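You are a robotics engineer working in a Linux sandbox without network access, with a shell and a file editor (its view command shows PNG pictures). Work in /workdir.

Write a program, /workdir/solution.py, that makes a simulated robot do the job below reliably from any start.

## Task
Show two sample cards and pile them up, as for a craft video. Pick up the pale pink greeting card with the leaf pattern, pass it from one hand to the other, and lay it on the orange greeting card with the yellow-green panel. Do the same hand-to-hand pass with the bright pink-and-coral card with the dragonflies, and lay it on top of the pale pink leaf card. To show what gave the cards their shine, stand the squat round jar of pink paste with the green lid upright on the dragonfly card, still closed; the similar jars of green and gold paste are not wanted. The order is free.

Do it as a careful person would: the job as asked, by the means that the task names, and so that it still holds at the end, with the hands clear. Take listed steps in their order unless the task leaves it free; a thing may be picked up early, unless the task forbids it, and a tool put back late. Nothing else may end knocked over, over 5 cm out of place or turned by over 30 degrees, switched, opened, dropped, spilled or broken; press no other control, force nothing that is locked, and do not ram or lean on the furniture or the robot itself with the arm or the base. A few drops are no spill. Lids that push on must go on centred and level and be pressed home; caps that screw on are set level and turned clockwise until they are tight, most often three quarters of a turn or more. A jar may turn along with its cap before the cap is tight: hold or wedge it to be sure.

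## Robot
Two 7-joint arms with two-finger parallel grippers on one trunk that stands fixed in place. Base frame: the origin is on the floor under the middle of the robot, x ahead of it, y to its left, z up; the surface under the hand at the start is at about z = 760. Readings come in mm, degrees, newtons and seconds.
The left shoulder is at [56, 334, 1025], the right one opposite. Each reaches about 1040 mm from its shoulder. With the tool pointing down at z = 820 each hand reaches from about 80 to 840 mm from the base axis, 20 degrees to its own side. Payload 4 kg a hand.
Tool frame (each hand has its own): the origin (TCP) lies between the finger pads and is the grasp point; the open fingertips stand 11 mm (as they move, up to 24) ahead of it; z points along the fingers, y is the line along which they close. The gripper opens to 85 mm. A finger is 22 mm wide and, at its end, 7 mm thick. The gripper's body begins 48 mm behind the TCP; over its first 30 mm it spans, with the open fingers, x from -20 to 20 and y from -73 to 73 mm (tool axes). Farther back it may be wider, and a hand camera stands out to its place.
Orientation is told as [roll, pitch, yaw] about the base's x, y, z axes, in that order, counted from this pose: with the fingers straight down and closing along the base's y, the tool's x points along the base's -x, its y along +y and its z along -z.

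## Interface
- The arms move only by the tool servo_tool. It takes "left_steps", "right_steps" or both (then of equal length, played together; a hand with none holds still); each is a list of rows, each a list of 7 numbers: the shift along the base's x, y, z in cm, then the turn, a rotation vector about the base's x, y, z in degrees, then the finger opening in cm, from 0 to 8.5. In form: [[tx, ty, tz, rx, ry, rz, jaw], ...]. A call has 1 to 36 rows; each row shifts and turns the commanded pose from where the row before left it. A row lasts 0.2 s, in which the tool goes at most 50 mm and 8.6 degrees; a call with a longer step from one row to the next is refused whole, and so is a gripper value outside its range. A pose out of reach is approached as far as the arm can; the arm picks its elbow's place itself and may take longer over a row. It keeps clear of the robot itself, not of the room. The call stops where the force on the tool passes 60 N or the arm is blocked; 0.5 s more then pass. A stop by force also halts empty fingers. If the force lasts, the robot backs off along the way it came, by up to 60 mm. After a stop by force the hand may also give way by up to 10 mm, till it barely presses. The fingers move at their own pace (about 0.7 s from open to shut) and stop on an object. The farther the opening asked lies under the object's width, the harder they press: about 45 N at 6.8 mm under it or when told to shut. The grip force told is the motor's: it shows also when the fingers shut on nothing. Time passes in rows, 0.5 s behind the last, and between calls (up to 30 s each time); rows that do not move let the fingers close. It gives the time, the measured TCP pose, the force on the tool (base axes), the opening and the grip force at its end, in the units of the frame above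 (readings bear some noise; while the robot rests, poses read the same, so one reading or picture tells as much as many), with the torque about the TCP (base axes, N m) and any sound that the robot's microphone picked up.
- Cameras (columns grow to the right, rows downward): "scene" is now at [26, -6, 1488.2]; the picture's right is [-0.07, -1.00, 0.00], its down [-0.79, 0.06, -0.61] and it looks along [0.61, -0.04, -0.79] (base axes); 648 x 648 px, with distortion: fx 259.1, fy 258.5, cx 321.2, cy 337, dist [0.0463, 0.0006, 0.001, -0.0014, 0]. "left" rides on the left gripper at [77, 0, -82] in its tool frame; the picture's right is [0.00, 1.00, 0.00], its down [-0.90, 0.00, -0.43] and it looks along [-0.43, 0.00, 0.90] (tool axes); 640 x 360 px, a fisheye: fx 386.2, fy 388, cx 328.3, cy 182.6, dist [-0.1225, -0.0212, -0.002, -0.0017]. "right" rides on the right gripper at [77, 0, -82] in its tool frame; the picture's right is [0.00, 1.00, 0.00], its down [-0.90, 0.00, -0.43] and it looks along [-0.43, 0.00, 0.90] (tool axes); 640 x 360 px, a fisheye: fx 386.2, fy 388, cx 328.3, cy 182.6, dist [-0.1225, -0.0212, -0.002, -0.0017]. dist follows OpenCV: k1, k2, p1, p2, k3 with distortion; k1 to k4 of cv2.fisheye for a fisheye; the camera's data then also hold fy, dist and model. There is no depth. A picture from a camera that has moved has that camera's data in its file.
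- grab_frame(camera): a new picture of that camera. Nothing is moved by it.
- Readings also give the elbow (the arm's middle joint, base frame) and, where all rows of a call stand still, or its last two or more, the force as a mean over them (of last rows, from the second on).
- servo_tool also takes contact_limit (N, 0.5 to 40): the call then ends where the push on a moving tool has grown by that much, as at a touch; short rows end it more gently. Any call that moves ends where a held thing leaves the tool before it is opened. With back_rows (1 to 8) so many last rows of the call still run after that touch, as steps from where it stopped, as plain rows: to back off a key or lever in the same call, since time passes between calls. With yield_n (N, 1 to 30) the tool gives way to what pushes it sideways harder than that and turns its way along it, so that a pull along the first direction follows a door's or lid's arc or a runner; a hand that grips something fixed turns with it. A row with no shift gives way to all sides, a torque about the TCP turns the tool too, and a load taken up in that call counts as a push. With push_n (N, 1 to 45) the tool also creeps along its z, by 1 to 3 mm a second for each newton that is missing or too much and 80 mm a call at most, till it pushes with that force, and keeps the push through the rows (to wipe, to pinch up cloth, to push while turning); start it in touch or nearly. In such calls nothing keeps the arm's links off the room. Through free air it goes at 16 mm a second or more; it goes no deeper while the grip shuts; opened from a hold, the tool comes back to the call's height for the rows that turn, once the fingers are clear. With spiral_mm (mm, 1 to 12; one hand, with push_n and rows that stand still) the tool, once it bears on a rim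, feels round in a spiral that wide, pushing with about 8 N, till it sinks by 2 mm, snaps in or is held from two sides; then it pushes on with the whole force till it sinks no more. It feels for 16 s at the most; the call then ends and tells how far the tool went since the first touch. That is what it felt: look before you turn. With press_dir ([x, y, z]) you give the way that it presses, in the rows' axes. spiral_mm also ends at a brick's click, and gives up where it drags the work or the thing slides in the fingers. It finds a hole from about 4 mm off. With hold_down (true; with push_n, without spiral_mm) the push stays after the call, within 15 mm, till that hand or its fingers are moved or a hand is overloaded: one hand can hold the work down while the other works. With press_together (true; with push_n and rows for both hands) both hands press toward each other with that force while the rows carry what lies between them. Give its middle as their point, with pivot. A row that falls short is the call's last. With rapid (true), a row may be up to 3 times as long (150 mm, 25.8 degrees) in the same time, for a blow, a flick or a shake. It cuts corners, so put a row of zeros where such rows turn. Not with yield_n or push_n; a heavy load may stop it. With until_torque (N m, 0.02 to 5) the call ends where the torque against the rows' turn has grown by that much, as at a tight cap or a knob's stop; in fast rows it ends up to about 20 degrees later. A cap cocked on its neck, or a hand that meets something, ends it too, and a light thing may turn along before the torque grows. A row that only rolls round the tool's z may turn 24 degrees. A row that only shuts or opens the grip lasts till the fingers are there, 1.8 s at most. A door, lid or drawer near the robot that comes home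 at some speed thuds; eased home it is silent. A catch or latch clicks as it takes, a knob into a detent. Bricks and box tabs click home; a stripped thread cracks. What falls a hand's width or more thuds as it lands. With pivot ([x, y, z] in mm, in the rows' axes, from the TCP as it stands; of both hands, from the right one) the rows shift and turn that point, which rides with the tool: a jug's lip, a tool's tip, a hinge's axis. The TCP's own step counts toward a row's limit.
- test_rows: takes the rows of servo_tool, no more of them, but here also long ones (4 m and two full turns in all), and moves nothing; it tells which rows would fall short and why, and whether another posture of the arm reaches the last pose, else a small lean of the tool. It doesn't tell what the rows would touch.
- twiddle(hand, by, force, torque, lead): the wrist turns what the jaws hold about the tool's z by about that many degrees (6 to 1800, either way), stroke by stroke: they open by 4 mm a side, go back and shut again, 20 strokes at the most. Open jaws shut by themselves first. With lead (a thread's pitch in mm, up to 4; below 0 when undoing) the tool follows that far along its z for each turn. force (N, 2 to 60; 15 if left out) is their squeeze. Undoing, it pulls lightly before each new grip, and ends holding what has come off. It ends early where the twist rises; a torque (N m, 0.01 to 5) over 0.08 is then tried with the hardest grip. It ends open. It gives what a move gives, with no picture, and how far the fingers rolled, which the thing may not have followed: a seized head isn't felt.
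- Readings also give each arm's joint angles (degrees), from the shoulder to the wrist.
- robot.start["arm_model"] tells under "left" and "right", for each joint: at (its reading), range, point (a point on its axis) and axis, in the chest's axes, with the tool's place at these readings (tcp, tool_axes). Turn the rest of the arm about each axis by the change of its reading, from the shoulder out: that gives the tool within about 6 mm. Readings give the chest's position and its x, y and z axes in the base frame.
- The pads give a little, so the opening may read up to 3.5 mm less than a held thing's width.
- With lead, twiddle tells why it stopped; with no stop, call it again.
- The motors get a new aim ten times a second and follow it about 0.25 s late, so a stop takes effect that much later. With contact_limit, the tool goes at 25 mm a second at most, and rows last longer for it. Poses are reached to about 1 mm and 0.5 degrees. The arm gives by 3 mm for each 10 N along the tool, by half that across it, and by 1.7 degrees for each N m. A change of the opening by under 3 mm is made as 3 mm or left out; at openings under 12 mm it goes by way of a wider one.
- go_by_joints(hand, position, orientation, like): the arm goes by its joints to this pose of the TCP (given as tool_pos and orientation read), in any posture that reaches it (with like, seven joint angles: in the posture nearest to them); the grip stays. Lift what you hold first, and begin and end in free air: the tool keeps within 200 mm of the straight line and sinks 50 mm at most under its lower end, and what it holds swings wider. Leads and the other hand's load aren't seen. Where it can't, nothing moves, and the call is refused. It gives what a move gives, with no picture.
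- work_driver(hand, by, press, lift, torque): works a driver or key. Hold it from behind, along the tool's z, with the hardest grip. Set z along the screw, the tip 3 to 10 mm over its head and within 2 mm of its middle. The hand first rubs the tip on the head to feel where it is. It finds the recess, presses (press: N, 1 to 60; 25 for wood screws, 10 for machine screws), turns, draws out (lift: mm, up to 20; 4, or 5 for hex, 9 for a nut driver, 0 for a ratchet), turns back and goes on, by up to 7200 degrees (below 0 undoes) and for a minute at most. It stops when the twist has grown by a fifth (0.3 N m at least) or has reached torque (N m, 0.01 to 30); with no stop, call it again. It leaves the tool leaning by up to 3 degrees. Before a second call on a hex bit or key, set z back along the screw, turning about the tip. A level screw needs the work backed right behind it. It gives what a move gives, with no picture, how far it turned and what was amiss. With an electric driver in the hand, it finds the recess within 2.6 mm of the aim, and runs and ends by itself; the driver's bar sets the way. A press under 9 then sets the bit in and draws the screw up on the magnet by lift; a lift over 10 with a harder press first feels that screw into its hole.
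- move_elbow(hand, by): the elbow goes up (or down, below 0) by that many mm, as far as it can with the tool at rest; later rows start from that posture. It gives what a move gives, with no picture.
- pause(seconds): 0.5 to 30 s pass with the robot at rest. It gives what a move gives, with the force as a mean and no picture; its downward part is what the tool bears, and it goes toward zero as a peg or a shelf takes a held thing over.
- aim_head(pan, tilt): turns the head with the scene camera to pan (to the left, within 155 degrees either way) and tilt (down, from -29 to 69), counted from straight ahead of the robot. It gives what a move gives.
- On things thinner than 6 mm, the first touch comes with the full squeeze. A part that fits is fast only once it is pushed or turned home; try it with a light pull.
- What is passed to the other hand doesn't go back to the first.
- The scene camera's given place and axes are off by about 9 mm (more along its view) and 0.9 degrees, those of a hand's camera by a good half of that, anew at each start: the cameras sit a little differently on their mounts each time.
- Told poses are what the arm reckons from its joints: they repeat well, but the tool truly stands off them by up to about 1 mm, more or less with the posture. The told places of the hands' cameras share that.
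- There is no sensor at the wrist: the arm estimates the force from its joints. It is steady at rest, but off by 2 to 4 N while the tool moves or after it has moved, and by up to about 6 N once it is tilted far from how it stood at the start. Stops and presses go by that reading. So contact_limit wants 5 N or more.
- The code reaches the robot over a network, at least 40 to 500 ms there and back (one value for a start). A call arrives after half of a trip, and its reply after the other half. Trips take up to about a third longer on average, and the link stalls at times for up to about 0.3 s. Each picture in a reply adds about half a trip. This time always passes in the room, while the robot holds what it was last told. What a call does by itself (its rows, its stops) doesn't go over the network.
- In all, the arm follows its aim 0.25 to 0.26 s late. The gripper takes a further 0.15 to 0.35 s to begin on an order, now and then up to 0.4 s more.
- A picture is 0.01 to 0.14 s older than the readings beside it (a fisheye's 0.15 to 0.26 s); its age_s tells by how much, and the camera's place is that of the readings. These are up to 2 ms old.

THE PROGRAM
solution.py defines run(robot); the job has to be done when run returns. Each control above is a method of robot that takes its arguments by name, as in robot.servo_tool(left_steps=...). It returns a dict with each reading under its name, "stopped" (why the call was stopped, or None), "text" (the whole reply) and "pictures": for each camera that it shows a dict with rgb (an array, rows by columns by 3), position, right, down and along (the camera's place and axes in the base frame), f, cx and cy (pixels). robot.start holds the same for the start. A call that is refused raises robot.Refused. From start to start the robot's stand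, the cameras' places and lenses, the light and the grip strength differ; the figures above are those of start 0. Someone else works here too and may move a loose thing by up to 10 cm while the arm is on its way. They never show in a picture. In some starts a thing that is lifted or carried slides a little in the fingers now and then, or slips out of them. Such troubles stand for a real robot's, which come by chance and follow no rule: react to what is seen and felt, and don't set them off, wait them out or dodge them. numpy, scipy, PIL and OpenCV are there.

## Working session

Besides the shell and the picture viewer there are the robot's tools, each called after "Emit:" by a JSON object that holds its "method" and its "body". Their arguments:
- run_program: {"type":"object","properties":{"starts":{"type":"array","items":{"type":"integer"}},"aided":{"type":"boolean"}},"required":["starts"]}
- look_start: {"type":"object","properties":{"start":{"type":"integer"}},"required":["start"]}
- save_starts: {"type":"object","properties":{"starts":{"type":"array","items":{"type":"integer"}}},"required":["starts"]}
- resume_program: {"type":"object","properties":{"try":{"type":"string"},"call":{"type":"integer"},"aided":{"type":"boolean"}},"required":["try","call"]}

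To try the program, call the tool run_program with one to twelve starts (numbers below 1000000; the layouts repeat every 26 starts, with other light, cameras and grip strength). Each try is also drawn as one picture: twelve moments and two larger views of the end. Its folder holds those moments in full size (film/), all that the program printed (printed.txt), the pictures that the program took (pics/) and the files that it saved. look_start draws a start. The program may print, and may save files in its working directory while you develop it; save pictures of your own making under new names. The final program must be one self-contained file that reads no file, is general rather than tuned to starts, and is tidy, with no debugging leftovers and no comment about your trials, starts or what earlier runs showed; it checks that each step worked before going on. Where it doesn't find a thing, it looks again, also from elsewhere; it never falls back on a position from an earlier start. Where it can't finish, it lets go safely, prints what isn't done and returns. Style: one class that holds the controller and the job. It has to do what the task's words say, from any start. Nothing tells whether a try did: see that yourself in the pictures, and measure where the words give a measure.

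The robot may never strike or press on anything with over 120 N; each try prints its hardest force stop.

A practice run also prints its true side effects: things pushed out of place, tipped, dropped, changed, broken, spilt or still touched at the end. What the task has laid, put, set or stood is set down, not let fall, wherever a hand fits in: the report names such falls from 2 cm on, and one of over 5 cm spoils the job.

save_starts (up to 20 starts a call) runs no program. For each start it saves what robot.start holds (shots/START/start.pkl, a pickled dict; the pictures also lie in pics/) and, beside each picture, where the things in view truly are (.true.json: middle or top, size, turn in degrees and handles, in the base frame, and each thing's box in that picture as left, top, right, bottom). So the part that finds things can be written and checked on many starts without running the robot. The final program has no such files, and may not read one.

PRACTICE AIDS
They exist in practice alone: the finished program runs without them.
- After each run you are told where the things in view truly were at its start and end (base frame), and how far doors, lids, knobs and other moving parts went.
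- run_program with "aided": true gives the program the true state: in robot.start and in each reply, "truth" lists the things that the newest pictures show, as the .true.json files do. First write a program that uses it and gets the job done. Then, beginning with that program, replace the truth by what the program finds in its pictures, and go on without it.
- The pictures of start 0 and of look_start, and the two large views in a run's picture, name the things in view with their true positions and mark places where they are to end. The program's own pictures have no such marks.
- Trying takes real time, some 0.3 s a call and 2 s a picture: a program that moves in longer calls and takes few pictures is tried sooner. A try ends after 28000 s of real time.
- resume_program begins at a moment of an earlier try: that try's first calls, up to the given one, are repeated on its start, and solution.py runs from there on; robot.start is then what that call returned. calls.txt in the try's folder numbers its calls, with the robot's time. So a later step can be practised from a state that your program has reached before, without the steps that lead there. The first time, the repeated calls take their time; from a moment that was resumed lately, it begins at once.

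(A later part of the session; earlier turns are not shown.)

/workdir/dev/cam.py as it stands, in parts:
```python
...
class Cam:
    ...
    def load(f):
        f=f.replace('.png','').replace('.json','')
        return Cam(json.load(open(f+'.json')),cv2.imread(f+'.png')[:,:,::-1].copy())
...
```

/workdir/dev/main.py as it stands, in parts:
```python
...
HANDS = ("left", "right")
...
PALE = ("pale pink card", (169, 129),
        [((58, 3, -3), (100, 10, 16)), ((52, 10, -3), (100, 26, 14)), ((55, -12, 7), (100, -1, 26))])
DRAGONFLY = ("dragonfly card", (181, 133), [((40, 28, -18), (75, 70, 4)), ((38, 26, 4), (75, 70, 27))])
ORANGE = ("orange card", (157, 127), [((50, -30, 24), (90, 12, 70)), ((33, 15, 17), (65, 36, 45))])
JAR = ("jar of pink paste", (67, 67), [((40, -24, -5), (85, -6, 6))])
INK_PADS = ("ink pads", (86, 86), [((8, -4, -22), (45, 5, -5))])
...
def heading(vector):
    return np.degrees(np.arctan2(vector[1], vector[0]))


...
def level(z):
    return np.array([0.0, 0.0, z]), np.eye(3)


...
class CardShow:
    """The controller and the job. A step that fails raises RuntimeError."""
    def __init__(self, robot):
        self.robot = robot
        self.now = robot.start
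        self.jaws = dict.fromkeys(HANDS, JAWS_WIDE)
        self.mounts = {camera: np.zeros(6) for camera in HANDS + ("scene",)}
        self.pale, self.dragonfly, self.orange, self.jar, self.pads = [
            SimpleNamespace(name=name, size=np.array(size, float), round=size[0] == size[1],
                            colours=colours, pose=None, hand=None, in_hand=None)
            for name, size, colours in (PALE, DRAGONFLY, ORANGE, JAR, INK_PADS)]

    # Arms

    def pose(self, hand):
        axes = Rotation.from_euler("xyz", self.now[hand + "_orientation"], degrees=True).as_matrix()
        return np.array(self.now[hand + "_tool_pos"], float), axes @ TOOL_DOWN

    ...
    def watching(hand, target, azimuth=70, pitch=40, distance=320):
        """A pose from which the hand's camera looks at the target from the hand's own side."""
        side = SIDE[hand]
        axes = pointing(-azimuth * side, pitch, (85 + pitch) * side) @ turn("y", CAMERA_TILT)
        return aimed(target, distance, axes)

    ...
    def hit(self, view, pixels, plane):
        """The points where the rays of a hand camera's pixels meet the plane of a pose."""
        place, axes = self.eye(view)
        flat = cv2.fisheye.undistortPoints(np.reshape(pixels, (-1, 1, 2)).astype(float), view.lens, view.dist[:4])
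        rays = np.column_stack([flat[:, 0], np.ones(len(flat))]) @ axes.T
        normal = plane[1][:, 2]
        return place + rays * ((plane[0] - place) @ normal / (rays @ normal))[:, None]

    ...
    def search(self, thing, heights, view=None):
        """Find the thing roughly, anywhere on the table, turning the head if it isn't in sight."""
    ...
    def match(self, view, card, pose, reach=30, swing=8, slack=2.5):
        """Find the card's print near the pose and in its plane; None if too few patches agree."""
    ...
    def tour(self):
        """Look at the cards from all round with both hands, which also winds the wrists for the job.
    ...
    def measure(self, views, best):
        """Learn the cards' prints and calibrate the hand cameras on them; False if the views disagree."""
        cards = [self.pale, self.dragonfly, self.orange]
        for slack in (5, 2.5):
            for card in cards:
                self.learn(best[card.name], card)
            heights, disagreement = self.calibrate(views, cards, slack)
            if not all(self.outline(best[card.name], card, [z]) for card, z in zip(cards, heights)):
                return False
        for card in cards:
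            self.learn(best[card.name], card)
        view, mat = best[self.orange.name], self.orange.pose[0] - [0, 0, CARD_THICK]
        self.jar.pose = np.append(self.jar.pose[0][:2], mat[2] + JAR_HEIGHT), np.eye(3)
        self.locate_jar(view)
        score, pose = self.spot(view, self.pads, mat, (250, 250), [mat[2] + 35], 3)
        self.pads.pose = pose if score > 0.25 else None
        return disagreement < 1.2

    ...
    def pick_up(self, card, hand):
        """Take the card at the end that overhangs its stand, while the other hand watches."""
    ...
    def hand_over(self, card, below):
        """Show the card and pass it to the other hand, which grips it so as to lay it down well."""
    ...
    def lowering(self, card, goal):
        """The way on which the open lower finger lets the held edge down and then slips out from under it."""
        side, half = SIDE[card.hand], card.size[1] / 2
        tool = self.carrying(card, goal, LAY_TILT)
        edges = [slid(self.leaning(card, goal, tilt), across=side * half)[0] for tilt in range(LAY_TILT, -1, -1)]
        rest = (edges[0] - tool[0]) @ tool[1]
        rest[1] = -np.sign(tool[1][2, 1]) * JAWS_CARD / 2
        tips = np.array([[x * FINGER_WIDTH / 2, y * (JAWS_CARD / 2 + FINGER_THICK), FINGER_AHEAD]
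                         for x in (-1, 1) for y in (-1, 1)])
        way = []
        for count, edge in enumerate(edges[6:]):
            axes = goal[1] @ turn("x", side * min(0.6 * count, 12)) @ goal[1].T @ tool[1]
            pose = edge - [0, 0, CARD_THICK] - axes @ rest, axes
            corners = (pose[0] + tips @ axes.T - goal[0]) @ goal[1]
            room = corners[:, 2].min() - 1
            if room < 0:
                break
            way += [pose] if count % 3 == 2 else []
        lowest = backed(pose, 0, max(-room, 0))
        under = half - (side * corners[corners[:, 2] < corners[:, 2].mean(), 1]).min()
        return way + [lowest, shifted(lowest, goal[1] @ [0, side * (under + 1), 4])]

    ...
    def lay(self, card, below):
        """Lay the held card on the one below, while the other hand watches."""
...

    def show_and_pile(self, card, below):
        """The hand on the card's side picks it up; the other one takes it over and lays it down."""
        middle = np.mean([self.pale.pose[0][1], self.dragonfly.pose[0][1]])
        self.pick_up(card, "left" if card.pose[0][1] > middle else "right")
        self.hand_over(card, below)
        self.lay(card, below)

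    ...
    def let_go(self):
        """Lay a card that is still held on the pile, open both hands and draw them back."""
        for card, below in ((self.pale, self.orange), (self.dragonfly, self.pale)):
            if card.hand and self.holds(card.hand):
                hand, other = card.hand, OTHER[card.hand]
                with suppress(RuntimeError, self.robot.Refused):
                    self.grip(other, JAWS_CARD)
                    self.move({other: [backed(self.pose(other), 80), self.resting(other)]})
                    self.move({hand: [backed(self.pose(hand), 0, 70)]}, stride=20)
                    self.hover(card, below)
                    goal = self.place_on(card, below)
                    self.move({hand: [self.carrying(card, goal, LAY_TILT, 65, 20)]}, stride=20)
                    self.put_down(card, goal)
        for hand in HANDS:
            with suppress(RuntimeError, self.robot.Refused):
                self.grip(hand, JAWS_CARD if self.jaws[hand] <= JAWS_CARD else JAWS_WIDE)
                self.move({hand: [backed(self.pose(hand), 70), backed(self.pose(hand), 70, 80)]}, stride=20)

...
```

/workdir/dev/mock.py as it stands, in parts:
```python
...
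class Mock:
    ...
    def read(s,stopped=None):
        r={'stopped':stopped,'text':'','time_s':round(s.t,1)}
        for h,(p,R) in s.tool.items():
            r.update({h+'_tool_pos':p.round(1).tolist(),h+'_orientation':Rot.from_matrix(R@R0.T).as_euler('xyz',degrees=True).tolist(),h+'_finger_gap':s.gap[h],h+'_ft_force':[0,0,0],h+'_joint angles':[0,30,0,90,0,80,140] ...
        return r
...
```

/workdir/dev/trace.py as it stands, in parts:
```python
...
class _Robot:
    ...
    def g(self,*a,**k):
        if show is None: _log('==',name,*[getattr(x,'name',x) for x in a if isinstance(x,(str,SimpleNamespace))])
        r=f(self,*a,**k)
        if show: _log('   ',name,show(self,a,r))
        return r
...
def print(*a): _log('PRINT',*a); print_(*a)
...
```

```bash
cd /workdir; python3 - <<'E'
s=open('dev/main.py').read()
def rep(a,new):
    global s
    assert s.count(a)==1,(a,s.count(a)); s=s.replace(a,new)
i=s.index('    def show_and_pile('); j=s.index('    # Jar\n')
s=s[:i]+s[j:]
rep('''            for card, below in ((self.pale, self.orange), (self.dragonfly, self.pale)):
                self.show_and_pile(card, below)
                to_do.pop(0)
''','''            hands = HANDS if self.pale.pose[0][1] > self.dragonfly.pose[0][1] else HANDS[::-1]
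            for (card, below), hand in zip(self.layers, hands):
                self.pick_up(card, hand)
                self.hand_over(card, below)
                self.lay(card, below)
                to_do.pop(0)
''')
rep('''        for card, below in ((self.pale, self.orange), (self.dragonfly, self.pale)):
            if card.hand''','''        for card, below in self.layers:
            if card.hand''')
rep('''            for name, size, colours in (PALE, DRAGONFLY, ORANGE, JAR, INK_PADS)]
''','''            for name, size, colours in (PALE, DRAGONFLY, ORANGE, JAR, INK_PADS)]
        self.layers = (self.pale, self.orange), (self.dragonfly, self.pale)
''')
open('dev/main.py','w').write(s)
E
cat dev/main.py dev/trace.py > solution.py; cd dev; python3 mock.py
cat > /workdir/dev/summ.py <<'E'
import re,glob,sys,numpy as np
def R(a): a=np.radians(a); return np.array([[np.cos(a),-np.sin(a)],[np.sin(a),np.cos(a)]])
for f in sorted(glob.glob(f'/workdir/runs/{sys.argv[1]}_*/log.txt')):
    L=open(f).read().split('\n'); out=[]; last={}; sec=''
    for i,l in enumerate(L):
        if l.startswith('=='): sec=l.split()[1]
        for k,c,y in re.findall(r' ([PDOJ])\[(.*?)\]y(-?\d+)',l if ' pic ' in l else ''): last[k]=np.array(c.split(',')+[y],float)
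        m=re.match(r'    match (pale|dragonfly).*guess \((\S+) (\S+) (\S+) y(\S+)\) -> (None|\((\S+) (\S+) (\S+) y(\S+)\) n(\d+))',l)
        if m and sec in('hand_over','lay','put_down'):
            out.append(m[1][0]+(':None' if m[6]=='None' else ':%d,%d,%d,%dn%s'%(*(np.array(m.groups()[6:10],float)-np.array(m.groups()[1:5],float)).round(),m[11])))
    q=np.array([eval(x) for x in re.findall(r' q(\[.*?\])','\n'.join(L))])
    marg=np.minimum(q-[-175,-126,-175,2,-175,-117,-175],[175,126,175,145,175,117,175]-q).min(0)
    F=max(map(int,re.findall(r' F(\d+) ','\n'.join(L))))
    rel=' '.join('%s%s'%(k,(R(21)@(last[k][:2]-last['O'][:2])).round().astype(int).tolist()+[int(last[k][3])]) for k in 'PDJ' if k in last and 'O' in last).replace(', ',',')
    print(f.split('/')[-2],'rms',*re.findall(r'rms (\S+)','\n'.join(L))[1::2],'F',F,'marg',marg.tolist(),rel,'|',*out)
    for l in L:
        if re.search('NOTE|CRASH|Stopped|fall short',l) or ('STOP' in l and 'changed by as much' not in l): print('     ',re.sub(r' q\[.*?\]','',l)[:260])
E
```

```text
Done: both cards are passed and piled up, and the jar stands on top.
END {'P': ([726.0, 66.0, 771.0], -20), 'D': ([729.0, 72.0, 773.0], -20), 'O': ([727.0, 62.0, 768.0], -21), 'J': ([730.0, 72.0, 813.0], 2)} dict_keys([]) 56 128
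```

Emit:
{"method": "run_program", "body": {"starts": [3,12,10,22,54], "aided": true}}

```text
start 3: the program ran to its end; ended at 180 s after 89 calls; force stops 0; side effects: none; picture: runs/015_start3/film.png
truly, at the start (base frame, mm): pale pink greeting card middle [500.0, -50.0, 857.0], turned -90.0 degrees; orange greeting card middle [777.0, 112.0, 767.0], turned -111.0 degrees; dragonfly greeting card middle [533.0, 183.0, 847.0], turned -90.0 degrees; pink mousse jar middle [907.0, -9.0, 784.0], turned -88.0 degrees; pale pink greeting card front middle [500.0, -50.0, 859.0], turned to -0.0 degrees (shut 0.0, open 178.0); gift box middle [530.0, -50.0, 808.0], turned -90.0 degrees; yellow blending tool middle [660.0, -155.0, 796.0], turned -90.0 degrees; dragonfly greeting card front middle [533.0, 183.0, 849.0], turned to -0.0 degrees (shut 0.0, open 178.0); wooden stamp middle [635.0, -255.0, 772.0], turned -82.0 degrees; wooden stamp middle [700.0, -240.0, 772.0], turned -96.0 degrees; pink blending tool middle [730.0, -155.0, 796.0], turned -90.0 degrees; wooden card rack middle [530.0, 200.0, 803.0], turned -90.0 degrees; coral dye pad lid middle [706.0, -44.0, 778.0], turned -66.0 degrees; coral dye ink pad middle [706.0, -44.0, 773.0], turned -66.0 degrees; pink dye pad lid middle [689.0, -7.0, 778.0], turned -66.0 degrees; white blending tool middle [800.0, -152.0, 796.0], turned -90.0 degrees
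truly, at the end (base frame, mm): pale pink greeting card middle [784.0, 124.0, 769.0], turned -108.0 degrees; orange greeting card middle [777.0, 112.0, 767.0], turned -111.0 degrees; dragonfly greeting card middle [783.0, 115.0, 772.0], turned -109.0 degrees; pink mousse jar middle [784.0, 115.0, 792.0], turned -89.0 degrees; yellow blending tool middle [660.0, -155.0, 796.0], turned -90.0 degrees; wooden card rack middle [530.0, 200.0, 803.0], turned -90.0 degrees; pink blending tool middle [730.0, -155.0, 796.0], turned -90.0 degrees; wooden stamp middle [635.0, -255.0, 772.0], turned -82.0 degrees; wooden stamp middle [700.0, -240.0, 772.0], turned -96.0 degrees; white blending tool middle [800.0, -152.0, 796.0], turned -90.0 degrees; coral dye pad lid middle [706.0, -44.0, 778.0], turned -66.0 degrees; punch lever middle [849.0, -240.0, 807.0], turned to -0.0 degrees (shut 0.0, open 15.0); gift box middle [530.0, -50.0, 809.0], turned -90.0 degrees; coral dye ink pad middle [706.0, -44.0, 773.0], turned -66.0 degrees; pink dye pad lid middle [689.0, -7.0, 778.0], turned -66.0 degrees; pink dye ink pad middle [689.0, -7.0, 773.0], turned -66.0 degrees
truly, parts that move: pale pink greeting card front turns from 0 (shut) to 178 (open) degrees: -0 at the start, -0 to -0 on the way, -0 at the end; dragonfly greeting card front turns from 0 (shut) to 178 (open) degrees: -0 at the start, -0 to -0 on the way, -0 at the end; leaf folder flap turns from 0 (shut) to 178 (open) degrees: -0 at the start, -0 to -0 on the way, -0 at the end; orange card flap turns from 0 (shut) to 178 (open) degrees: -0 at the start, -0 to -0 on the way, -0 at the end; flower folder flap turns from 0 (shut) to 178 (open) degrees: -0 at the start, -0 to -0 on the way, -0 at the end; punch lever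 turns from 0 (shut) to 15 (open) degrees: -0 at the start, -0 to -0 on the way, -0 at the end
Done: both cards are passed and piled up, and the jar stands on top.

start 12: the program ran to its end; ended at 190 s after 89 calls; force stops 0; side effects: none; picture: runs/015_start12/film.png
truly, at the start (base frame, mm): pale pink greeting card middle [500.0, -50.0, 857.0], turned -90.0 degrees; orange greeting card middle [777.0, 112.0, 767.0], turned -111.0 degrees; dragonfly greeting card middle [533.0, 182.0, 847.0], turned -90.0 degrees; pink mousse jar middle [907.0, -9.0, 784.0], turned -88.0 degrees; dragonfly greeting card front middle [533.0, 182.0, 849.0], turned to -0.0 degrees (shut 0.0, open 178.0); pale pink greeting card front middle [500.0, -50.0, 859.0], turned to -0.0 degrees (shut 0.0, open 178.0); wooden card rack middle [530.0, 200.0, 803.0], turned -90.0 degrees; gift box middle [530.0, -50.0, 808.0], turned -90.0 degrees; yellow blending tool middle [660.0, -155.0, 796.0], turned -90.0 degrees; wooden stamp middle [635.0, -255.0, 772.0], turned -82.0 degrees; pink dye pad lid middle [689.0, -7.0, 778.0], turned -66.0 degrees; coral dye pad lid middle [706.0, -44.0, 778.0], turned -66.0 degrees; pink dye ink pad middle [689.0, -7.0, 773.0], turned -66.0 degrees; pink blending tool middle [730.0, -155.0, 796.0], turned -90.0 degrees; coral dye ink pad middle [706.0, -44.0, 773.0], turned -66.0 degrees; leaf folder flap middle [757.0, 439.0, 769.0], turned to -0.0 degrees (shut 0.0, open 178.0)
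truly, at the end (base frame, mm): pale pink greeting card middle [784.0, 127.0, 769.0], turned -110.0 degrees; orange greeting card middle [777.0, 112.0, 767.0], turned -111.0 degrees; dragonfly greeting card middle [783.0, 117.0, 772.0], turned -111.0 degrees; pink mousse jar middle [783.0, 117.0, 792.0], turned -88.0 degrees; yellow blending tool middle [660.0, -155.0, 796.0], turned -90.0 degrees; wooden card rack middle [530.0, 200.0, 803.0], turned -90.0 degrees; pink blending tool middle [730.0, -155.0, 796.0], turned -90.0 degrees; wooden stamp middle [635.0, -255.0, 772.0], turned -82.0 degrees; wooden stamp middle [700.0, -240.0, 772.0], turned -96.0 degrees; white blending tool middle [800.0, -152.0, 796.0], turned -90.0 degrees; coral dye pad lid middle [706.0, -44.0, 778.0], turned -66.0 degrees; punch lever middle [849.0, -240.0, 807.0], turned to -0.0 degrees (shut 0.0, open 15.0); gift box middle [530.0, -50.0, 809.0], turned -90.0 degrees; coral dye ink pad middle [706.0, -44.0, 773.0], turned -66.0 degrees; pink dye pad lid middle [689.0, -7.0, 778.0], turned -66.0 degrees; pink dye ink pad middle [689.0, -7.0, 773.0], turned -66.0 degrees
truly, parts that move: dragonfly greeting card front turns from 0 (shut) to 178 (open) degrees: -0 at the start, -0 to -0 on the way, -0 at the end; pale pink greeting card front turns from 0 (shut) to 178 (open) degrees: -0 at the start, -0 to -0 on the way, -0 at the end; leaf folder flap turns from 0 (shut) to 178 (open) degrees: -0 at the start, -0 to -0 on the way, -0 at the end; orange card flap turns from 0 (shut) to 178 (open) degrees: -0 at the start, -0 to -0 on the way, -0 at the end; flower folder flap turns from 0 (shut) to 178 (open) degrees: -0 at the start, -0 to -0 on the way, -0 at the end; punch lever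 turns from 0 (shut) to 15 (open) degrees: -0 at the start, -0 to -0 on the way, -0 at the end
Done: both cards are passed and piled up, and the jar stands on top.

start 10: the program ran to its end; ended at 148 s after 88 calls; force stops 0; side effects: none; picture: runs/015_start10/film.png
truly, at the start (base frame, mm): pale pink greeting card middle [450.0, -150.0, 857.0], turned -90.0 degrees; orange greeting card middle [727.0, 12.0, 767.0], turned -111.0 degrees; dragonfly greeting card middle [483.0, 82.0, 847.0], turned -90.0 degrees; pink mousse jar middle [857.0, -109.0, 784.0], turned -88.0 degrees; pale pink greeting card front middle [450.0, -150.0, 859.0], turned to -0.0 degrees (shut 0.0, open 178.0); gift box middle [480.0, -150.0, 808.0], turned -90.0 degrees; yellow blending tool middle [610.0, -255.0, 796.0], turned -90.0 degrees; dragonfly greeting card front middle [483.0, 82.0, 849.0], turned to -0.0 degrees (shut 0.0, open 178.0); coral dye pad lid middle [656.0, -144.0, 778.0], turned -66.0 degrees; pink dye pad lid middle [639.0, -107.0, 778.0], turned -66.0 degrees; pink blending tool middle [680.0, -255.0, 796.0], turned -90.0 degrees; coral dye ink pad middle [656.0, -144.0, 773.0], turned -66.0 degrees; pink dye ink pad middle [639.0, -107.0, 773.0], turned -66.0 degrees; wooden stamp middle [585.0, -355.0, 772.0], turned -82.0 degrees; wooden card rack middle [480.0, 100.0, 803.0], turned -90.0 degrees; wooden stamp middle [650.0, -340.0, 772.0], turned -96.0 degrees
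truly, at the end (base frame, mm): pale pink greeting card middle [733.0, 27.0, 769.0], turned -110.0 degrees; orange greeting card middle [727.0, 12.0, 767.0], turned -111.0 degrees; dragonfly greeting card middle [734.0, 15.0, 772.0], turned -110.0 degrees; pink mousse jar middle [733.0, 16.0, 792.0], turned -88.0 degrees; pink blending tool middle [680.0, -255.0, 796.0], turned -90.0 degrees; yellow blending tool middle [610.0, -255.0, 796.0], turned -90.0 degrees; coral dye pad lid middle [656.0, -144.0, 778.0], turned -66.0 degrees; yellow pigment pad lid middle [769.0, -118.0, 815.0], turned -119.0 degrees; white blending tool middle [750.0, -252.0, 796.0], turned -90.0 degrees; pink dye pad lid middle [639.0, -107.0, 778.0], turned -66.0 degrees; yellow pigment ink pad middle [769.0, -118.0, 809.0], turned -119.0 degrees; pink dye ink pad middle [639.0, -107.0, 773.0], turned -66.0 degrees; red pigment pad lid middle [770.0, -116.0, 797.0], turned -114.0 degrees; red pigment ink pad middle [770.0, -116.0, 791.0], turned -114.0 degrees; green pigment pad lid middle [768.0, -113.0, 779.0], turned -112.0 degrees; wooden stamp middle [650.0, -340.0, 772.0], turned -96.0 degrees
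truly, parts that move: pale pink greeting card front turns from 0 (shut) to 178 (open) degrees: -0 at the start, -0 to -0 on the way, -0 at the end; dragonfly greeting card front turns from 0 (shut) to 178 (open) degrees: -0 at the start, -0 to -0 on the way, -0 at the end; leaf folder flap turns from 0 (shut) to 178 (open) degrees: -0 at the start, -0 to -0 on the way, -0 at the end; orange card flap turns from 0 (shut) to 178 (open) degrees: -0 at the start, -0 to -0 on the way, -0 at the end; flower folder flap turns from 0 (shut) to 178 (open) degrees: -0 at the start, -0 to -0 on the way, -0 at the end
Done: both cards are passed and piled up, and the jar stands on top.

start 22: the program ran to its end; ended at 164 s after 88 calls; force stops 0; side effects: none; picture: runs/015_start22/film.png
truly, at the start (base frame, mm): pale pink greeting card middle [450.0, -100.0, 857.0], turned -90.0 degrees; orange greeting card middle [727.0, 62.0, 767.0], turned -111.0 degrees; dragonfly greeting card middle [483.0, 133.0, 847.0], turned -90.0 degrees; pink mousse jar middle [857.0, -59.0, 784.0], turned -88.0 degrees; dragonfly greeting card front middle [483.0, 133.0, 849.0], turned to -0.0 degrees (shut 0.0, open 178.0); pale pink greeting card front middle [450.0, -100.0, 859.0], turned to -0.0 degrees (shut 0.0, open 178.0); wooden card rack middle [480.0, 150.0, 803.0], turned -90.0 degrees; gift box middle [480.0, -100.0, 808.0], turned -90.0 degrees; orange card flap middle [685.0, 75.0, 768.0], turned to -0.0 degrees (shut 0.0, open 178.0); yellow blending tool middle [610.0, -205.0, 796.0], turned -90.0 degrees; glass craft mat middle [745.0, 147.0, 763.0], turned -90.0 degrees; wooden stamp middle [585.0, -305.0, 772.0], turned -82.0 degrees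; pink dye pad lid middle [639.0, -57.0, 778.0], turned -66.0 degrees; pink dye ink pad middle [639.0, -57.0, 773.0], turned -66.0 degrees; coral dye pad lid middle [656.0, -94.0, 778.0], turned -66.0 degrees; pink blending tool middle [680.0, -205.0, 796.0], turned -90.0 degrees
truly, at the end (base frame, mm): pale pink greeting card middle [733.0, 74.0, 769.0], turned -109.0 degrees; orange greeting card middle [727.0, 62.0, 767.0], turned -111.0 degrees; dragonfly greeting card middle [731.0, 65.0, 772.0], turned -109.0 degrees; pink mousse jar middle [731.0, 66.0, 792.0], turned -88.0 degrees; pink blending tool middle [680.0, -205.0, 796.0], turned -90.0 degrees; yellow blending tool middle [610.0, -205.0, 796.0], turned -90.0 degrees; white blending tool middle [750.0, -202.0, 796.0], turned -90.0 degrees; coral dye pad lid middle [656.0, -94.0, 778.0], turned -66.0 degrees; wooden stamp middle [650.0, -290.0, 772.0], turned -96.0 degrees; wooden card rack middle [480.0, 150.0, 803.0], turned -90.0 degrees; coral dye ink pad middle [656.0, -94.0, 773.0], turned -66.0 degrees; yellow pigment pad lid middle [770.0, -68.0, 815.0], turned -119.0 degrees; wooden stamp middle [585.0, -305.0, 772.0], turned -82.0 degrees; punch lever middle [799.0, -290.0, 807.0], turned to -0.0 degrees (shut 0.0, open 15.0); yellow pigment ink pad middle [770.0, -68.0, 809.0], turned -119.0 degrees; pink dye pad lid middle [639.0, -57.0, 778.0], turned -66.0 degrees
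truly, parts that move: dragonfly greeting card front turns from 0 (shut) to 178 (open) degrees: -0 at the start, -0 to -0 on the way, -0 at the end; pale pink greeting card front turns from 0 (shut) to 178 (open) degrees: -0 at the start, -0 to -0 on the way, -0 at the end; orange card flap turns from 0 (shut) to 178 (open) degrees: -0 at the start, -0 to -0 on the way, -0 at the end; leaf folder flap turns from 0 (shut) to 178 (open) degrees: -0 at the start, -0 to -0 on the way, -0 at the end; flower folder flap turns from 0 (shut) to 178 (open) degrees: -0 at the start, -0 to -0 on the way, -0 at the end; punch lever turns from 0 (shut) to 15 (open) degrees: -0 at the start, -0 to -0 on the way, -0 at the end
Done: both cards are passed and piled up, and the jar stands on top.

start 54: the program ran to its end; ended at 166 s after 91 calls; force stops 0; side effects: none; picture: runs/015_start54/film.png
truly, at the start (base frame, mm): pale pink greeting card middle [450.0, -100.0, 857.0], turned -90.0 degrees; orange greeting card middle [727.0, 62.0, 767.0], turned -111.0 degrees; dragonfly greeting card middle [483.0, 132.0, 847.0], turned -90.0 degrees; pink mousse jar middle [857.0, -59.0, 784.0], turned -88.0 degrees; dragonfly greeting card front middle [483.0, 132.0, 849.0], turned to -0.0 degrees (shut 0.0, open 178.0); pale pink greeting card front middle [450.0, -100.0, 859.0], turned to -0.0 degrees (shut 0.0, open 178.0); wooden card rack middle [480.0, 150.0, 803.0], turned -90.0 degrees; yellow blending tool middle [610.0, -205.0, 796.0], turned -90.0 degrees; gift box middle [480.0, -100.0, 808.0], turned -90.0 degrees; wooden stamp middle [585.0, -305.0, 772.0], turned -82.0 degrees; pink blending tool middle [680.0, -205.0, 796.0], turned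 -90.0 degrees; wooden stamp middle [650.0, -290.0, 772.0], turned -96.0 degrees; coral dye pad lid middle [656.0, -94.0, 778.0], turned -66.0 degrees; coral dye ink pad middle [656.0, -94.0, 773.0], turned -66.0 degrees; pink dye pad lid middle [639.0, -57.0, 778.0], turned -66.0 degrees; pink dye ink pad middle [639.0, -57.0, 773.0], turned -66.0 degrees
truly, at the end (base frame, mm): pale pink greeting card middle [733.0, 75.0, 769.0], turned -110.0 degrees; dragonfly greeting card middle [731.0, 61.0, 772.0], turned -109.0 degrees; pink mousse jar middle [727.0, 63.0, 792.0], turned -88.0 degrees; pink blending tool middle [680.0, -205.0, 796.0], turned -90.0 degrees; yellow blending tool middle [610.0, -205.0, 796.0], turned -90.0 degrees; white blending tool middle [750.0, -202.0, 796.0], turned -90.0 degrees; coral dye pad lid middle [656.0, -94.0, 778.0], turned -66.0 degrees; wooden stamp middle [650.0, -290.0, 772.0], turned -96.0 degrees; wooden card rack middle [480.0, 150.0, 803.0], turned -90.0 degrees; coral dye ink pad middle [656.0, -94.0, 773.0], turned -66.0 degrees; yellow pigment pad lid middle [769.0, -68.0, 815.0], turned -119.0 degrees; wooden stamp middle [585.0, -305.0, 772.0], turned -82.0 degrees; punch lever middle [799.0, -290.0, 807.0], turned to -0.0 degrees (shut 0.0, open 15.0); yellow pigment ink pad middle [769.0, -68.0, 809.0], turned -119.0 degrees; pink dye pad lid middle [639.0, -57.0, 778.0], turned -66.0 degrees; pink dye ink pad middle [639.0, -57.0, 773.0], turned -66.0 degrees
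truly, parts that move: dragonfly greeting card front turns from 0 (shut) to 178 (open) degrees: -0 at the start, -0 to -0 on the way, -0 at the end; pale pink greeting card front turns from 0 (shut) to 178 (open) degrees: -0 at the start, -0 to -0 on the way, -0 at the end; leaf folder flap turns from 0 (shut) to 178 (open) degrees: -0 at the start, -0 to -0 on the way, -0 at the end; flower folder flap turns from 0 (shut) to 178 (open) degrees: -0 at the start, -0 to -0 on the way, -0 at the end; orange card flap turns from 0 (shut) to 178 (open) degrees: -0 at the start, -0 to -0 on the way, -0 at the end; punch lever turns from 0 (shut) to 15 (open) degrees: -0 at the start, -0 to -0 on the way, -0 at the end
Done: both cards are passed and piled up, and the jar stands on top.
```

```bash
cd /workdir; python3 dev/summ.py 015; sed -n '/== lay dragonfly/,/== stand_jar/p' runs/015_start54/log.txt | cut -c1-170;  sed -n '/== lay pale/,/== pick_up/p' runs/015_start54/log.txt | cut -c1-170; sed -n '/== stand_jar/,$p' runs/015_start54/log.txt | cut -c1-170
```

```text
015_start10 rms 0.55 F 6 marg [128, 50, 123, 10, 59, 14, 0] P[0,16,-20] D[5,5,-20] J[4,6,2] | p:-1,0,0,0n14 p:0,-1,0,0n16 p:0,-3,0,0n19 d:-1,0,0,0n12 p:1,-2,0,1n16 d:-2,0,1,-1n12 d:1,-5,0,0n13
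015_start12 rms 0.49 F 7 marg [124, 48, 97, 11, 64, 15, -1] P[1,17,-20] D[4,7,-21] J[4,7,2] | p:-1,3,0,0n16 p:0,-3,-2,0n16 p:0,-2,0,0n20 d:0,1,0,0n11 p:0,0,0,1n18 d:-1,1,0,-1n10 d:1,-4,0,0n11
      #76 test right hand would fall short: row 2, 3 (row 2: joint 4 at its end (1 is at the shoulder); short by 11.0 mm and 0.0 degrees; no clear posture reaches th
015_start22 rms 0.47 F 3 marg [132, 50, 122, 6, 62, 17, 6] P[1,13,-19] D[3,4,-19] J[2,5,2] | p:0,0,0,0n17 p:-1,-1,-1,0n15 p:0,-3,0,1n18 d:1,-1,0,0n13 p:1,1,0,1n18 d:2,2,-2,-1n14 d:0,-3,0,0n13
015_start3 rms 0.46 F 4 marg [108, 48, 105, 12, 61, 9, -1] P[2,14,-18] D[5,5,-19] J[5,5,1] | p:0,1,0,0n12 p:0,-2,-1,0n13 p:1,-3,0,0n19 d:0,0,0,0n13 p:-1,-1,0,1n20 d:-2,0,0,0n14 d:1,-4,0,0n15
      #76 test right hand would fall short: row 2, 3 (row 2: joint 4 at its end (1 is at the shoulder); short by 16.0 mm and 0.0 degrees; no clear posture reaches th
015_start54 rms 0.96 F 5 marg [130, 50, 105, 7, 64, 19, 10] P[1,14,-20] D[4,0,-19] J[0,1,2] | p:-1,4,0,0n14 p:2,-5,-3,0n14 p:0,-2,0,1n20 d:0,1,0,1n11 p:-3,0,0,1n19 d:-6,-1,2,-1n11 d:-1,-9,0,1n11
== lay dragonfly card pale pink card
#65 servo 116.4 R[629,-61,928] g3.0 F2 q[-12,59,-14,102,-100,70,-106] 
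#66 servo 117.8 L[674,208,992] g32.9 F2 q[2,48,17,53,-45,89,-152] 
#67 pic left P[733, 75, 769]y-20t1 O[727, 62, 767]y-21t0 D[656, -17, 923]y-11t4 J[857, -59, 784]y2t0
    match pale pink card () guess (733.4 76.5 768.3 y-20.7) -> (730.0 76.7 768.3 y-19.4) n19
#68 test every row is in reach
#69 servo 120.8 R[693,28,854] g3.0 F1 q[11,53,-8,92,-105,30,-124] 
#70 pic left P[733, 75, 769]y-20t1 O[727, 62, 767]y-21t0 D[724, 59, 826]y-21t35 J[857, -59, 784]y2t0
    match dragonfly card () guess (725.9 63.6 824.8 y-19.5) -> (720.2 62.8 826.7 y-20.5) n11
== put_down dragonfly card
#71 servo 122.7 R[706,48,839] g3.0 F3 q[12,56,-9,86,-101,30,-127] 
#72 servo 124.5 R[706,48,839] g32.9 F2 q[12,56,-9,86,-100,30,-129] 
#73 servo 126.3 R[704,40,807] g32.9 F0 q[15,57,-6,84,-90,25,-140] 
#74 servo 128.4 R[693,10,811] g32.9 F2 q[13,55,-5,88,-92,27,-135] 
#75 servo 131.4 R[540,-279,989] g32.6 F2 q[-30,43,-2,97,-62,85,-114] 
#76 pic left P[733, 75, 769]y-20t1 O[727, 62, 767]y-21t0 D[731, 61, 772]y-19t1 J[857, -59, 784]y2t0
    match dragonfly card () guess (728.4 72.0 770.9 y-19.4) -> (727.5 63.1 770.9 y-18.5) n11
#77 servo 133.5 L[540,280,990] g32.9 F2 q[-24,43,8,97,-66,91,-111] 
== stand_jar
== lay pale pink card orange card
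#39 servo 75.4 L[654,210,924] g2.2 F4 q[-15,62,8,89,-91,92,-116] 
#40 servo 77.0 R[664,-65,989] g33.3 F1 q[13,47,11,54,-42,80,-165] 
#41 pic right P[683, 148, 922]y-11t6 O[727, 62, 767]y-21t0 D[483, 132, 847]y0t0 J[857, -59, 784]y2t0
    match orange card () guess (724.6 66.3 765.7 y-21.0) -> (727.8 65.7 765.7 y-21.4) n16
#42 test every row is in reach
#43 servo 79.8 L[717,139,848] g2.2 F2 q[1,63,16,71,-82,75,-122] 
#44 pic right P[738, 81, 819]y-22t35 O[727, 62, 767]y-21t0 D[483, 132, 847]y0t0 J[857, -59, 784]y2t0
    match pale pink card () guess (735.4 86.6 820.8 y-21.5) -> (737.9 81.7 818.2 y-21.4) n14
== put_down pale pink card
#45 servo 81.5 L[708,125,839] g2.2 F3 q[2,63,15,74,-83,73,-119] 
#46 servo 83.3 L[708,125,838] g33.3 F3 q[2,63,15,74,-83,73,-118] 
#47 servo 85.1 L[711,132,805] g33.3 F3 q[5,63,17,76,-82,67,-115] 
#48 servo 87.1 L[721,157,809] g33.3 F2 q[2,64,18,73,-80,69,-116] 
#49 servo 89.5 L[539,280,990] g33.3 F3 q[-17,43,19,98,-70,96,-109] 
#50 pic right P[733, 75, 769]y-20t1 O[727, 62, 767]y-21t0 D[483, 132, 847]y0t0 J[857, -59, 784]y2t0
    match pale pink card () guess (733.0 78.8 768.3 y-21.4) -> (733.4 76.5 768.3 y-20.7) n20
#51 servo 92.1 R[540,-280,990] g33.3 F2 q[-28,43,2,97,-64,87,-113] 
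== pick_up dragonfly card left
== stand_jar
#78 servo 139.5 R[649,-199,1001] g85.1 F1 q[2,30,-19,80,15,52,-14] 
== take_jar right
#79 test every row is in reach
#80 servo 142.1 R[783,-72,929] g85.1 F2 q[16,48,-12,66,26,35,-26] 
#81 pic right P[733, 75, 769]y-20t1 O[727, 62, 767]y-21t0 D[731, 61, 772]y-19t1 J[857, -59, 784]y2t0
    match dragonfly card (110, 20) guess (727.5 63.1 770.9 y-18.5) -> (730.0 62.3 770.9 y-19.1) n6
    spot jar of pink paste 0.86 (857.5 -57.8 803.1 y0.0)
    spot jar of pink paste 0.86 (857.5 -57.8 803.1 y0.0)
#82 servo 144.2 R[826,-61,847] g85.1 F1 q[17,59,-11,58,26,32,-26] 
#83 pic right P[733, 75, 769]y-20t1 O[727, 62, 767]y-21t0 D[731, 61, 772]y-19t1 J[857, -59, 784]y2t0
    match dragonfly card (110, 20) guess (727.5 63.1 770.9 y-18.5) -> None
    spot jar of pink paste 0.84 (856.9 -58.8 803.1 y0.0)
    spot jar of pink paste 0.85 (857.0 -58.7 803.1 y0.0)
#84 servo 148.8 R[857,-58,797] g85.1 F0 q[17,68,-11,48,26,32,-24] 
#85 servo 150.6 R[857,-58,798] g68.5 F1 q[17,68,-11,48,26,32,-24] 
== carry_jar right
#86 servo 155.8 R[727,63,837] g68.5 F2 q[35,56,-2,67,30,29,-46] 
== set_down_jar right
#87 servo 159.1 R[727,64,806] g68.5 F3 q[36,58,0,68,30,26,-48] STOP stopped in row 14 (right hand): the force on the tool changed by as much as was asked; the commanded p
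#88 servo 160.9 R[727,63,806] g85.1 F3 q[36,58,0,68,30,25,-48] 
#89 servo 163.5 R[656,47,993] g85.1 F1 q[36,37,-4,74,26,41,-42] 
#90 pic right P[733, 75, 769]y-20t1 O[727, 62, 767]y-21t0 D[731, 61, 772]y-19t1 J[727, 63, 792]y2t1
    match dragonfly card (110, 20) guess (727.5 63.1 770.9 y-18.5) -> (731.5 63.0 770.9 y-19.0) n7
    spot jar of pink paste 0.80 (728.3 63.9 810.9 y0.0)
    spot jar of pink paste 0.81 (728.3 63.9 810.9 y0.0)
#91 servo 166.4 R[650,-199,999] g85.1 F2 q[3,30,-16,80,12,51,-11] 
PRINT Done: both cards are passed and piled up, and the jar stands on top.
```

```bash
cd /workdir; ls runs/015_start54/pics | tr '\n' ' ' | cut -c1-900; echo; cat runs/015_start54/pics/006_left.json | cut -c1-700; sed -n '1,/== pick_up/p' runs/015_start54/log.txt | cut -c1-170 | grep -v "pic \|spot"
```

```text
000_left.json 000_left.png 000_right.json 000_right.png 000_scene.json 000_scene.png 005_scene.json 005_scene.png 008_left.json 008_left.png 009_right.json 009_right.png 012_left.json 012_left.png 013_right.json 013_right.png 015_left.json 015_left.png 016_right.json 016_right.png 019_left.json 019_left.png 020_right.json 020_right.png 022_left.json 022_left.png 023_right.json 023_right.png 026_left.json 026_left.png 027_right.json 027_right.png 031_left.json 031_left.png 033_left.json 033_left.png 036_left.json 036_left.png 041_left.json 041_left.png 051_right.json 051_right.png 054_right.json 054_right.png 062_right.json 062_right.png 066_right.json 066_right.png 068_right.json 068_right.png 074_right.json 074_right.png 084_left.json 084_left.png 087_left.json 087_left.png 095_left.json 095_left.png 101_right.json 101_right.png 103_right.json 103_right.png 112_right.json 112_right.png 

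#1 go_by 8.6 L[480,340,1040] g85.1 F1 q[-38,24,-55,88,20,78,162] 
== survey
#2 servo 10.0 L[480,340,1040] g85.1 F2 q[-38,24,-54,87,20,79,162] R[479,-340,1040] g85.1 F1 q[-45,31,-70,87,29,82,153] 
#3 aim_h 11.1 
#5 servo 16.8 L[407,151,1040] g85.1 F1 q[-14,20,-57,93,18,76,135] R[408,-113,1040] g85.1 F1 q[-12,28,-66,89,26,80,123] 
#8 servo 22.0 L[461,179,1038] g85.1 F2 q[-27,19,-40,95,-14,65,85] R[462,-152,1039] g85.1 F1 q[-30,23,-51,94,-7,63,75] 
#11 servo 25.6 L[461,144,1042] g85.1 F1 q[22,10,-9,98,11,59,-36] R[461,-118,1041] g85.1 F2 q[20,13,-16,96,14,61,-41] 
#14 servo 29.6 L[672,136,939] g85.1 F2 q[22,34,-1,89,23,32,-40] R[672,-129,938] g85.1 F1 q[20,34,-6,88,28,33,-44] 
#17 servo 33.9 L[468,200,1035] g85.1 F1 q[29,17,15,88,-4,75,-103] R[468,-159,1035] g85.1 F2 q[29,19,9,86,-3,75,-110] 
#20 servo 37.0 L[485,273,991] g85.1 F2 q[-4,36,23,86,-45,96,-117] R[484,-233,991] g85.1 F1 q[-5,34,14,89,-44,91,-122] 
    calibrate [857.3 847.2 765.9] rms 0.87 [ 0.5 -0.6 -4.4 -0.7  0.4 -0. ] [ 3.7  0.3 -2.3 -0.1  0.1 -0.2]
    calibrate [857.5 847.2 765.7] rms 0.96 [ 0.4 -0.3 -4.9 -0.6  0.3  0. ] [ 3.8 -0.5 -1.8 -0.2  0.1 -0. ]
#23 servo 47.0 L[540,279,989] g85.1 F3 q[-17,43,18,97,-70,96,-109] R[541,-280,990] g85.1 F1 q[-21,43,12,97,-67,93,-111] 
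== pick_up pale pink card rightcat: runs/015_start54/pics/006_left.json: No such file or directory
```

```bash
cd /workdir; cat > dev/replay.py <<'E'
import glob,json,numpy as np,sys,importlib
from PIL import Image
sys.path.insert(0,'/workdir/dev')
import main
from mock import Mock
class Replay(Mock):
    def __init__(s,run):
        super().__init__(); s.files=[f for f in sorted(glob.glob(f'/workdir/runs/{run}/pics/*.png')) if '/000_' not in f]
    def servo_tool(s,**k): return s.read()
    def grab_frame(s,camera):
        f=s.files.pop(0); assert camera in f,(f,camera); j=json.load(open(f[:-3]+'json'))
        j['rgb']=np.array(Image.open(f).convert('RGB')); s.j=j
        if 'f' not in j: j['f']=j['fx']
        return {'pictures':{camera:j}}
def toured(run):
    r=Replay(run); c=main.CardShow(r); view=None
    for t in(c.pale,c.dragonfly,c.orange,c.jar): view=c.search(t,range(760,920,20),view)
    return c,*c.tour()
if __name__=='__main__':
    for run in sys.argv[1:]:
        c,views,best=toured(run); print(run,{k:v for k,v in c.robot.j.items() if k in('f','fy','cx','cy','dist','age_s')},c.measure(views,best),c.mounts)
        for card in(c.pale,c.dragonfly,c.orange):
            print(card.name,card.pose[0].round(1))
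            ms=[c.match(v,card,card.pose,44,4) for v in views]
            print(' '.join('%s%d:'%(v.camera[0],i//2)+('-' if m is None else '%.1f,%.1f,%.1f/%d'%(*(m.pose[0]-card.pose[0])[:2],main.heading(card.pose[1].T@m.pose[1][:,0]),m.good.sum())) for i,(v,m) in enumerate(zip(views,ms))))
E
python3 dev/replay.py 015_start54 015_start22
```

```text
015_start54 {'f': 386.2, 'cx': 328.3, 'cy': 182.6, 'fy': 388.0, 'dist': [-0.1225, -0.0212, -0.002, -0.0017], 'age_s': 0.19} True {'left': array([ 0.44866723, -0.27105077, -4.88350853, -0.6347467 ,  0.3407381 ,
        0.01401497]), 'right': array([ 3.81282819, -0.4851989 , -1.84747954, -0.24181991,  0.10005527,
       -0.04420608]), 'scene': array([0., 0., 0., 0., 0., 0.])}
pale pink card [450.4 -99.9 857.5]
l0:-0.9,-0.8,-0.1/19 r0:-0.1,-0.2,-0.2/20 l1:- r1:-0.2,0.4,-0.0/20 l2:-0.8,0.6,0.6/20 r2:-0.0,-0.0,-0.0/20 l3:- r3:- l4:- r4:0.4,-0.3,-0.1/20 l5:-0.5,0.6,0.6/19 r5:1.1,0.9,-0.1/20
dragonfly card [479.8 134.6 847.2]
l0:0.8,-1.1,-0.1/12 r0:1.2,-1.9,-0.1/12 l1:0.3,-1.6,-0.1/12 r1:- l2:-0.0,-0.0,0.0/12 r2:0.5,-0.8,0.3/12 l3:- r3:- l4:-0.5,-1.4,0.0/12 r4:- l5:-0.0,-1.4,0.2/12 r5:1.3,-1.9,0.6/9
orange card [724.6  66.3 765.7]
l0:3.2,0.2,-0.3/15 r0:- l1:0.3,0.4,-0.4/16 r1:2.1,2.3,-0.6/10 l2:- r2:- l3:0.0,0.0,-0.0/16 r3:2.1,0.1,-0.4/15 l4:0.8,0.8,0.1/15 r4:2.1,-0.7,0.4/8 l5:0.3,3.0,0.4/13 r5:2.5,1.4,-0.3/13
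015_start22 {'f': 386.2, 'cx': 328.3, 'cy': 182.6, 'fy': 388.0, 'dist': [-0.1225, -0.0212, -0.002, -0.0017], 'age_s': 0.215} True {'left': array([-1.97103614e+00, -2.31956943e+00,  5.47135759e+00,  2.06885384e-03,
       -3.29314038e-01,  8.12919654e-01]), 'right': array([-1.4185799 , -0.89470932,  9.10370842,  0.13140102,  0.48187487,
       -0.09550814]), 'scene': array([0., 0., 0., 0., 0., 0.])}
pale pink card [ 449.3 -100.9  858.5]
l0:-0.2,0.3,-0.1/18 r0:0.2,-0.2,-0.0/18 l1:- r1:-0.2,0.4,0.0/18 l2:-0.4,0.2,0.1/18 r2:-0.0,-0.0,0.0/18 l3:- r3:- l4:- r4:0.1,0.2,-0.1/18 l5:-0.5,0.7,0.0/18 r5:-0.1,0.8,-0.3/18
dragonfly card [482.  132.8 849.6]
l0:-0.0,-0.2,-0.0/14 r0:-0.2,-0.3,0.3/14 l1:-0.0,0.1,-0.0/14 r1:- l2:-0.0,-0.0,0.0/14 r2:-0.2,-0.5,0.3/14 l3:- r3:- l4:-0.3,-0.0,-0.1/14 r4:- l5:-0.2,0.3,-0.2/14 r5:-0.2,0.8,0.5/10
orange card [726.3  63.5 768.4]
l0:0.7,-0.2,-0.5/16 r0:-0.1,-0.6,0.2/10 l1:0.2,0.2,-0.3/18 r1:-0.2,0.8,-0.3/15 l2:- r2:- l3:0.0,-0.0,-0.0/18 r3:-0.3,0.1,-0.5/18 l4:-0.1,0.1,-0.1/18 r4:0.1,-1.0,0.2/9 l5:0.1,0.3,0.1/12 r5:0.3,-0.4,-0.9/18
```

```bash
cd /workdir; cat > dev/t_focal.py <<'E'
import sys,glob,pickle,os; sys.path.insert(0,'/workdir/dev')
from replay import *
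from scipy.optimize import least_squares
from main import *
def prep(run):
    fn=f'/workdir/tmp/cal_{run}.pkl'
    if os.path.exists(fn): return pickle.load(open(fn,'rb'))
    c,views,best=toured(run); c.measure(views,best); cards=[c.pale,c.dragonfly,c.orange]
    M=[[m for m in (c.match(v,k,k.pose,44,4) for v in views) if m] for k in cards]
    for v in views: v.lab=None; v.lens0=v.lens.copy(); v.dist0=v.dist.copy()
    for i,v in enumerate(views): v.i=i
    out=(M,views,c.mounts,[k.pose for k in cards]); pickle.dump(out,open(fn,'wb')); return out
for run in sys.argv[1:]:
    M,views,mounts,poses=prep(run); c=CardShow(Mock.__new__(Mock)) if 0 else CardShow(type('R',(),{'start':{}})())
    res=[]
    for mode in ('none','focal','focal+c','arm'):
        ue=np.r_[np.tile([12,12,16,1.2,1.2,1.2],2),[1,1] if 'focal' in mode else [1e-3]*2,[4]*4 if '+c' in mode else [1e-3]*4,[2,2,2,.3,.3,.3] if mode=='arm' else [1e-3]*6]
        told={v.i:v.told for v in views}
        def spread(x):
            c.mounts.update(left=x[:6],right=x[6:12]); ms=[x[:24]/ue]
            for v in views:
                k=int(v.camera=='right'); v.lens=v.lens0.copy(); v.lens[[0,1],[0,1]]*=1+x[12+k]/100; v.lens[:2,2]+=x[14+2*k:16+2*k]
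                s=.5-k; R=Rotation.from_rotvec(s*x[21:24],degrees=True).as_matrix(); o=np.array([550,0,900.])
                v.told=(o+R@(told[v.i][0]-o)+s*x[18:21],R@told[v.i][1])
            for z,own in zip(x[24:],M):
                P=np.array([c.hit(m.view,m.pixels,level(z))[:,:2] for m in own]); g=np.array([m.good for m in own])
                ms.append((P-(P*g[...,None]).sum(0)/np.maximum(g.sum(0),1)[:,None])[g].ravel())
            return np.concatenate(ms)
        x=least_squares(spread,np.r_[mounts['left'],mounts['right'],np.zeros(12),[p[0][2] for p in poses]],loss='soft_l1',f_scale=.7,x_scale='jac').x
        r=np.sqrt(np.mean(spread(x)**2))
        for v in views: v.told=told[v.i]
        res.append('%s %.2f dz%s'%(mode,r,(x[24:]-[859.3,849.3,768.3]).round(1).tolist())+(' f%s'%x[12:14].round(1).tolist() if mode=='focal' else ' %s'%x[18:24].round(1).tolist() if mode=='arm' else ''))
    print(run[4:],' | '.join(res).replace(', ',','))
E
python3 dev/t_focal.py 015_start54 015_start22 015_start3 015_start12 015_start10 & python3 dev/t_focal.py 012_start16 012_start17 012_start18 012_start19 012_start20 012_start21; wait
```

```text
start54 none 0.87 dz[-2.0,-2.3,-2.7] | focal 0.80 dz[-2.2,-2.1,-2.3] f[-0.6,1.9] | focal+c 0.77 dz[-2.0,-2.1,-2.4] | arm 0.51 dz[-2.1,-1.4,-2.3] [1.9,-0.5,2.5,-0.1,-0.3,0.1]
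start22 none 0.46 dz[-0.8,0.3,0.1] | focal 0.45 dz[-0.8,0.4,0.1] f[-0.3,0.1] | focal+c 0.44 dz[-1.0,0.3,-0.0] | arm 0.40 dz[-0.3,0.6,0.2] [0.4,-1.0,1.2,-0.0,0.1,0.1]
start3 none 0.43 dz[-0.4,0.1,-0.2] | focal 0.42 dz[-0.4,0.2,-0.2] f[-0.5,0.4] | focal+c 0.42 dz[-0.5,0.3,-0.1] | arm 0.37 dz[-0.5,0.2,-0.2] [0.9,0.1,0.4,0.0,-0.0,-0.0]
start12 none 0.47 dz[-1.1,-0.4,-0.5] | focal 0.47 dz[-1.1,-0.4,-0.5] f[0.1,-0.1] | focal+c 0.45 dz[-1.1,-0.5,-0.6] | arm 0.40 dz[-1.1,-0.9,-0.9] [0.1,0.5,1.7,0.0,0.2,0.1]
start10 none 0.54 dz[0.8,1.0,0.5] | focal 0.52 dz[0.7,1.0,0.5] f[-0.7,0.2] | focal+c 0.50 dz[0.5,0.8,0.3] | arm 0.44 dz[0.4,1.0,0.4] [0.7,0.5,1.2,0.0,-0.1,0.1]
start16 none 0.40 dz[-1.1,-0.6,-1.1] | focal 0.40 dz[-1.1,-0.6,-1.1] f[0.0,-0.1] | focal+c 0.39 dz[-1.1,-0.8,-1.2] | arm 0.36 dz[-0.8,-0.4,-1.2] [-0.5,-0.7,1.0,0.0,-0.0,0.1]
start17 none 0.46 dz[-0.1,0.3,0.1] | focal 0.46 dz[-0.1,0.2,0.1] f[-0.0,-0.1] | focal+c 0.44 dz[-0.2,0.3,0.1] | arm 0.43 dz[-0.1,0.2,0.2] [-0.3,-0.4,-0.9,0.1,0.0,-0.1]
start18 none 0.53 dz[-0.7,0.3,0.1] | focal 0.53 dz[-0.7,0.3,0.1] f[-0.4,-0.2] | focal+c 0.50 dz[-0.8,0.1,-0.1] | arm 0.46 dz[-0.8,-0.0,-0.2] [-0.2,0.8,1.8,-0.1,0.1,0.1]
start19 none 0.48 dz[-1.1,0.1,-0.5] | focal 0.47 dz[-1.1,0.0,-0.5] f[0.0,-0.1] | focal+c 0.46 dz[-1.1,-0.1,-0.6] | arm 0.44 dz[-1.0,-0.3,-0.8] [0.1,0.1,1.1,0.0,0.2,0.1]
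start20 none 0.60 dz[-1.6,-0.4,-0.0] | focal 0.59 dz[-1.7,-0.3,0.1] f[-0.6,0.3] | focal+c 0.57 dz[-1.6,-0.6,-0.2] | arm 0.53 dz[-1.2,-0.1,0.1] [0.1,-0.5,1.6,-0.3,0.0,0.3]
start21 none 0.56 dz[-1.3,-0.8,-0.9] | focal 0.56 dz[-1.4,-0.7,-0.8] f[-0.4,0.2] | focal+c 0.54 dz[-1.5,-0.7,-0.9] | arm 0.49 dz[-0.9,-0.4,-0.8] [0.4,-0.9,1.7,-0.1,0.0,0.1]
```

```bash
cd /workdir; sed -i 's/return disagreement < 1.2/return disagreement < 2.5/; s/min(0.6 \* count, 12)/min(0.6 * count, 6)/; s/(85 + pitch) \* side)/min(85 + pitch, 118) * side)/' dev/main.py; grep -n "disagreement < \|0.6 \* count\|85 + pitch" dev/main.py; cat dev/main.py dev/trace.py > solution.py; cd dev; python3 mock.py
```

```text
210:        axes = pointing(-azimuth * side, pitch, min(85 + pitch, 118) * side) @ turn("y", CAMERA_TILT)
410:        return disagreement < 2.5
543:            axes = goal[1] @ turn("x", side * min(0.6 * count, 6)) @ goal[1].T @ tool[1]
Done: both cards are passed and piled up, and the jar stands on top.
END {'P': ([726.0, 66.0, 771.0], -20), 'D': ([729.0, 71.0, 773.0], -20), 'O': ([727.0, 62.0, 768.0], -21), 'J': ([730.0, 72.0, 813.0], 2)} dict_keys([]) 56 128
```

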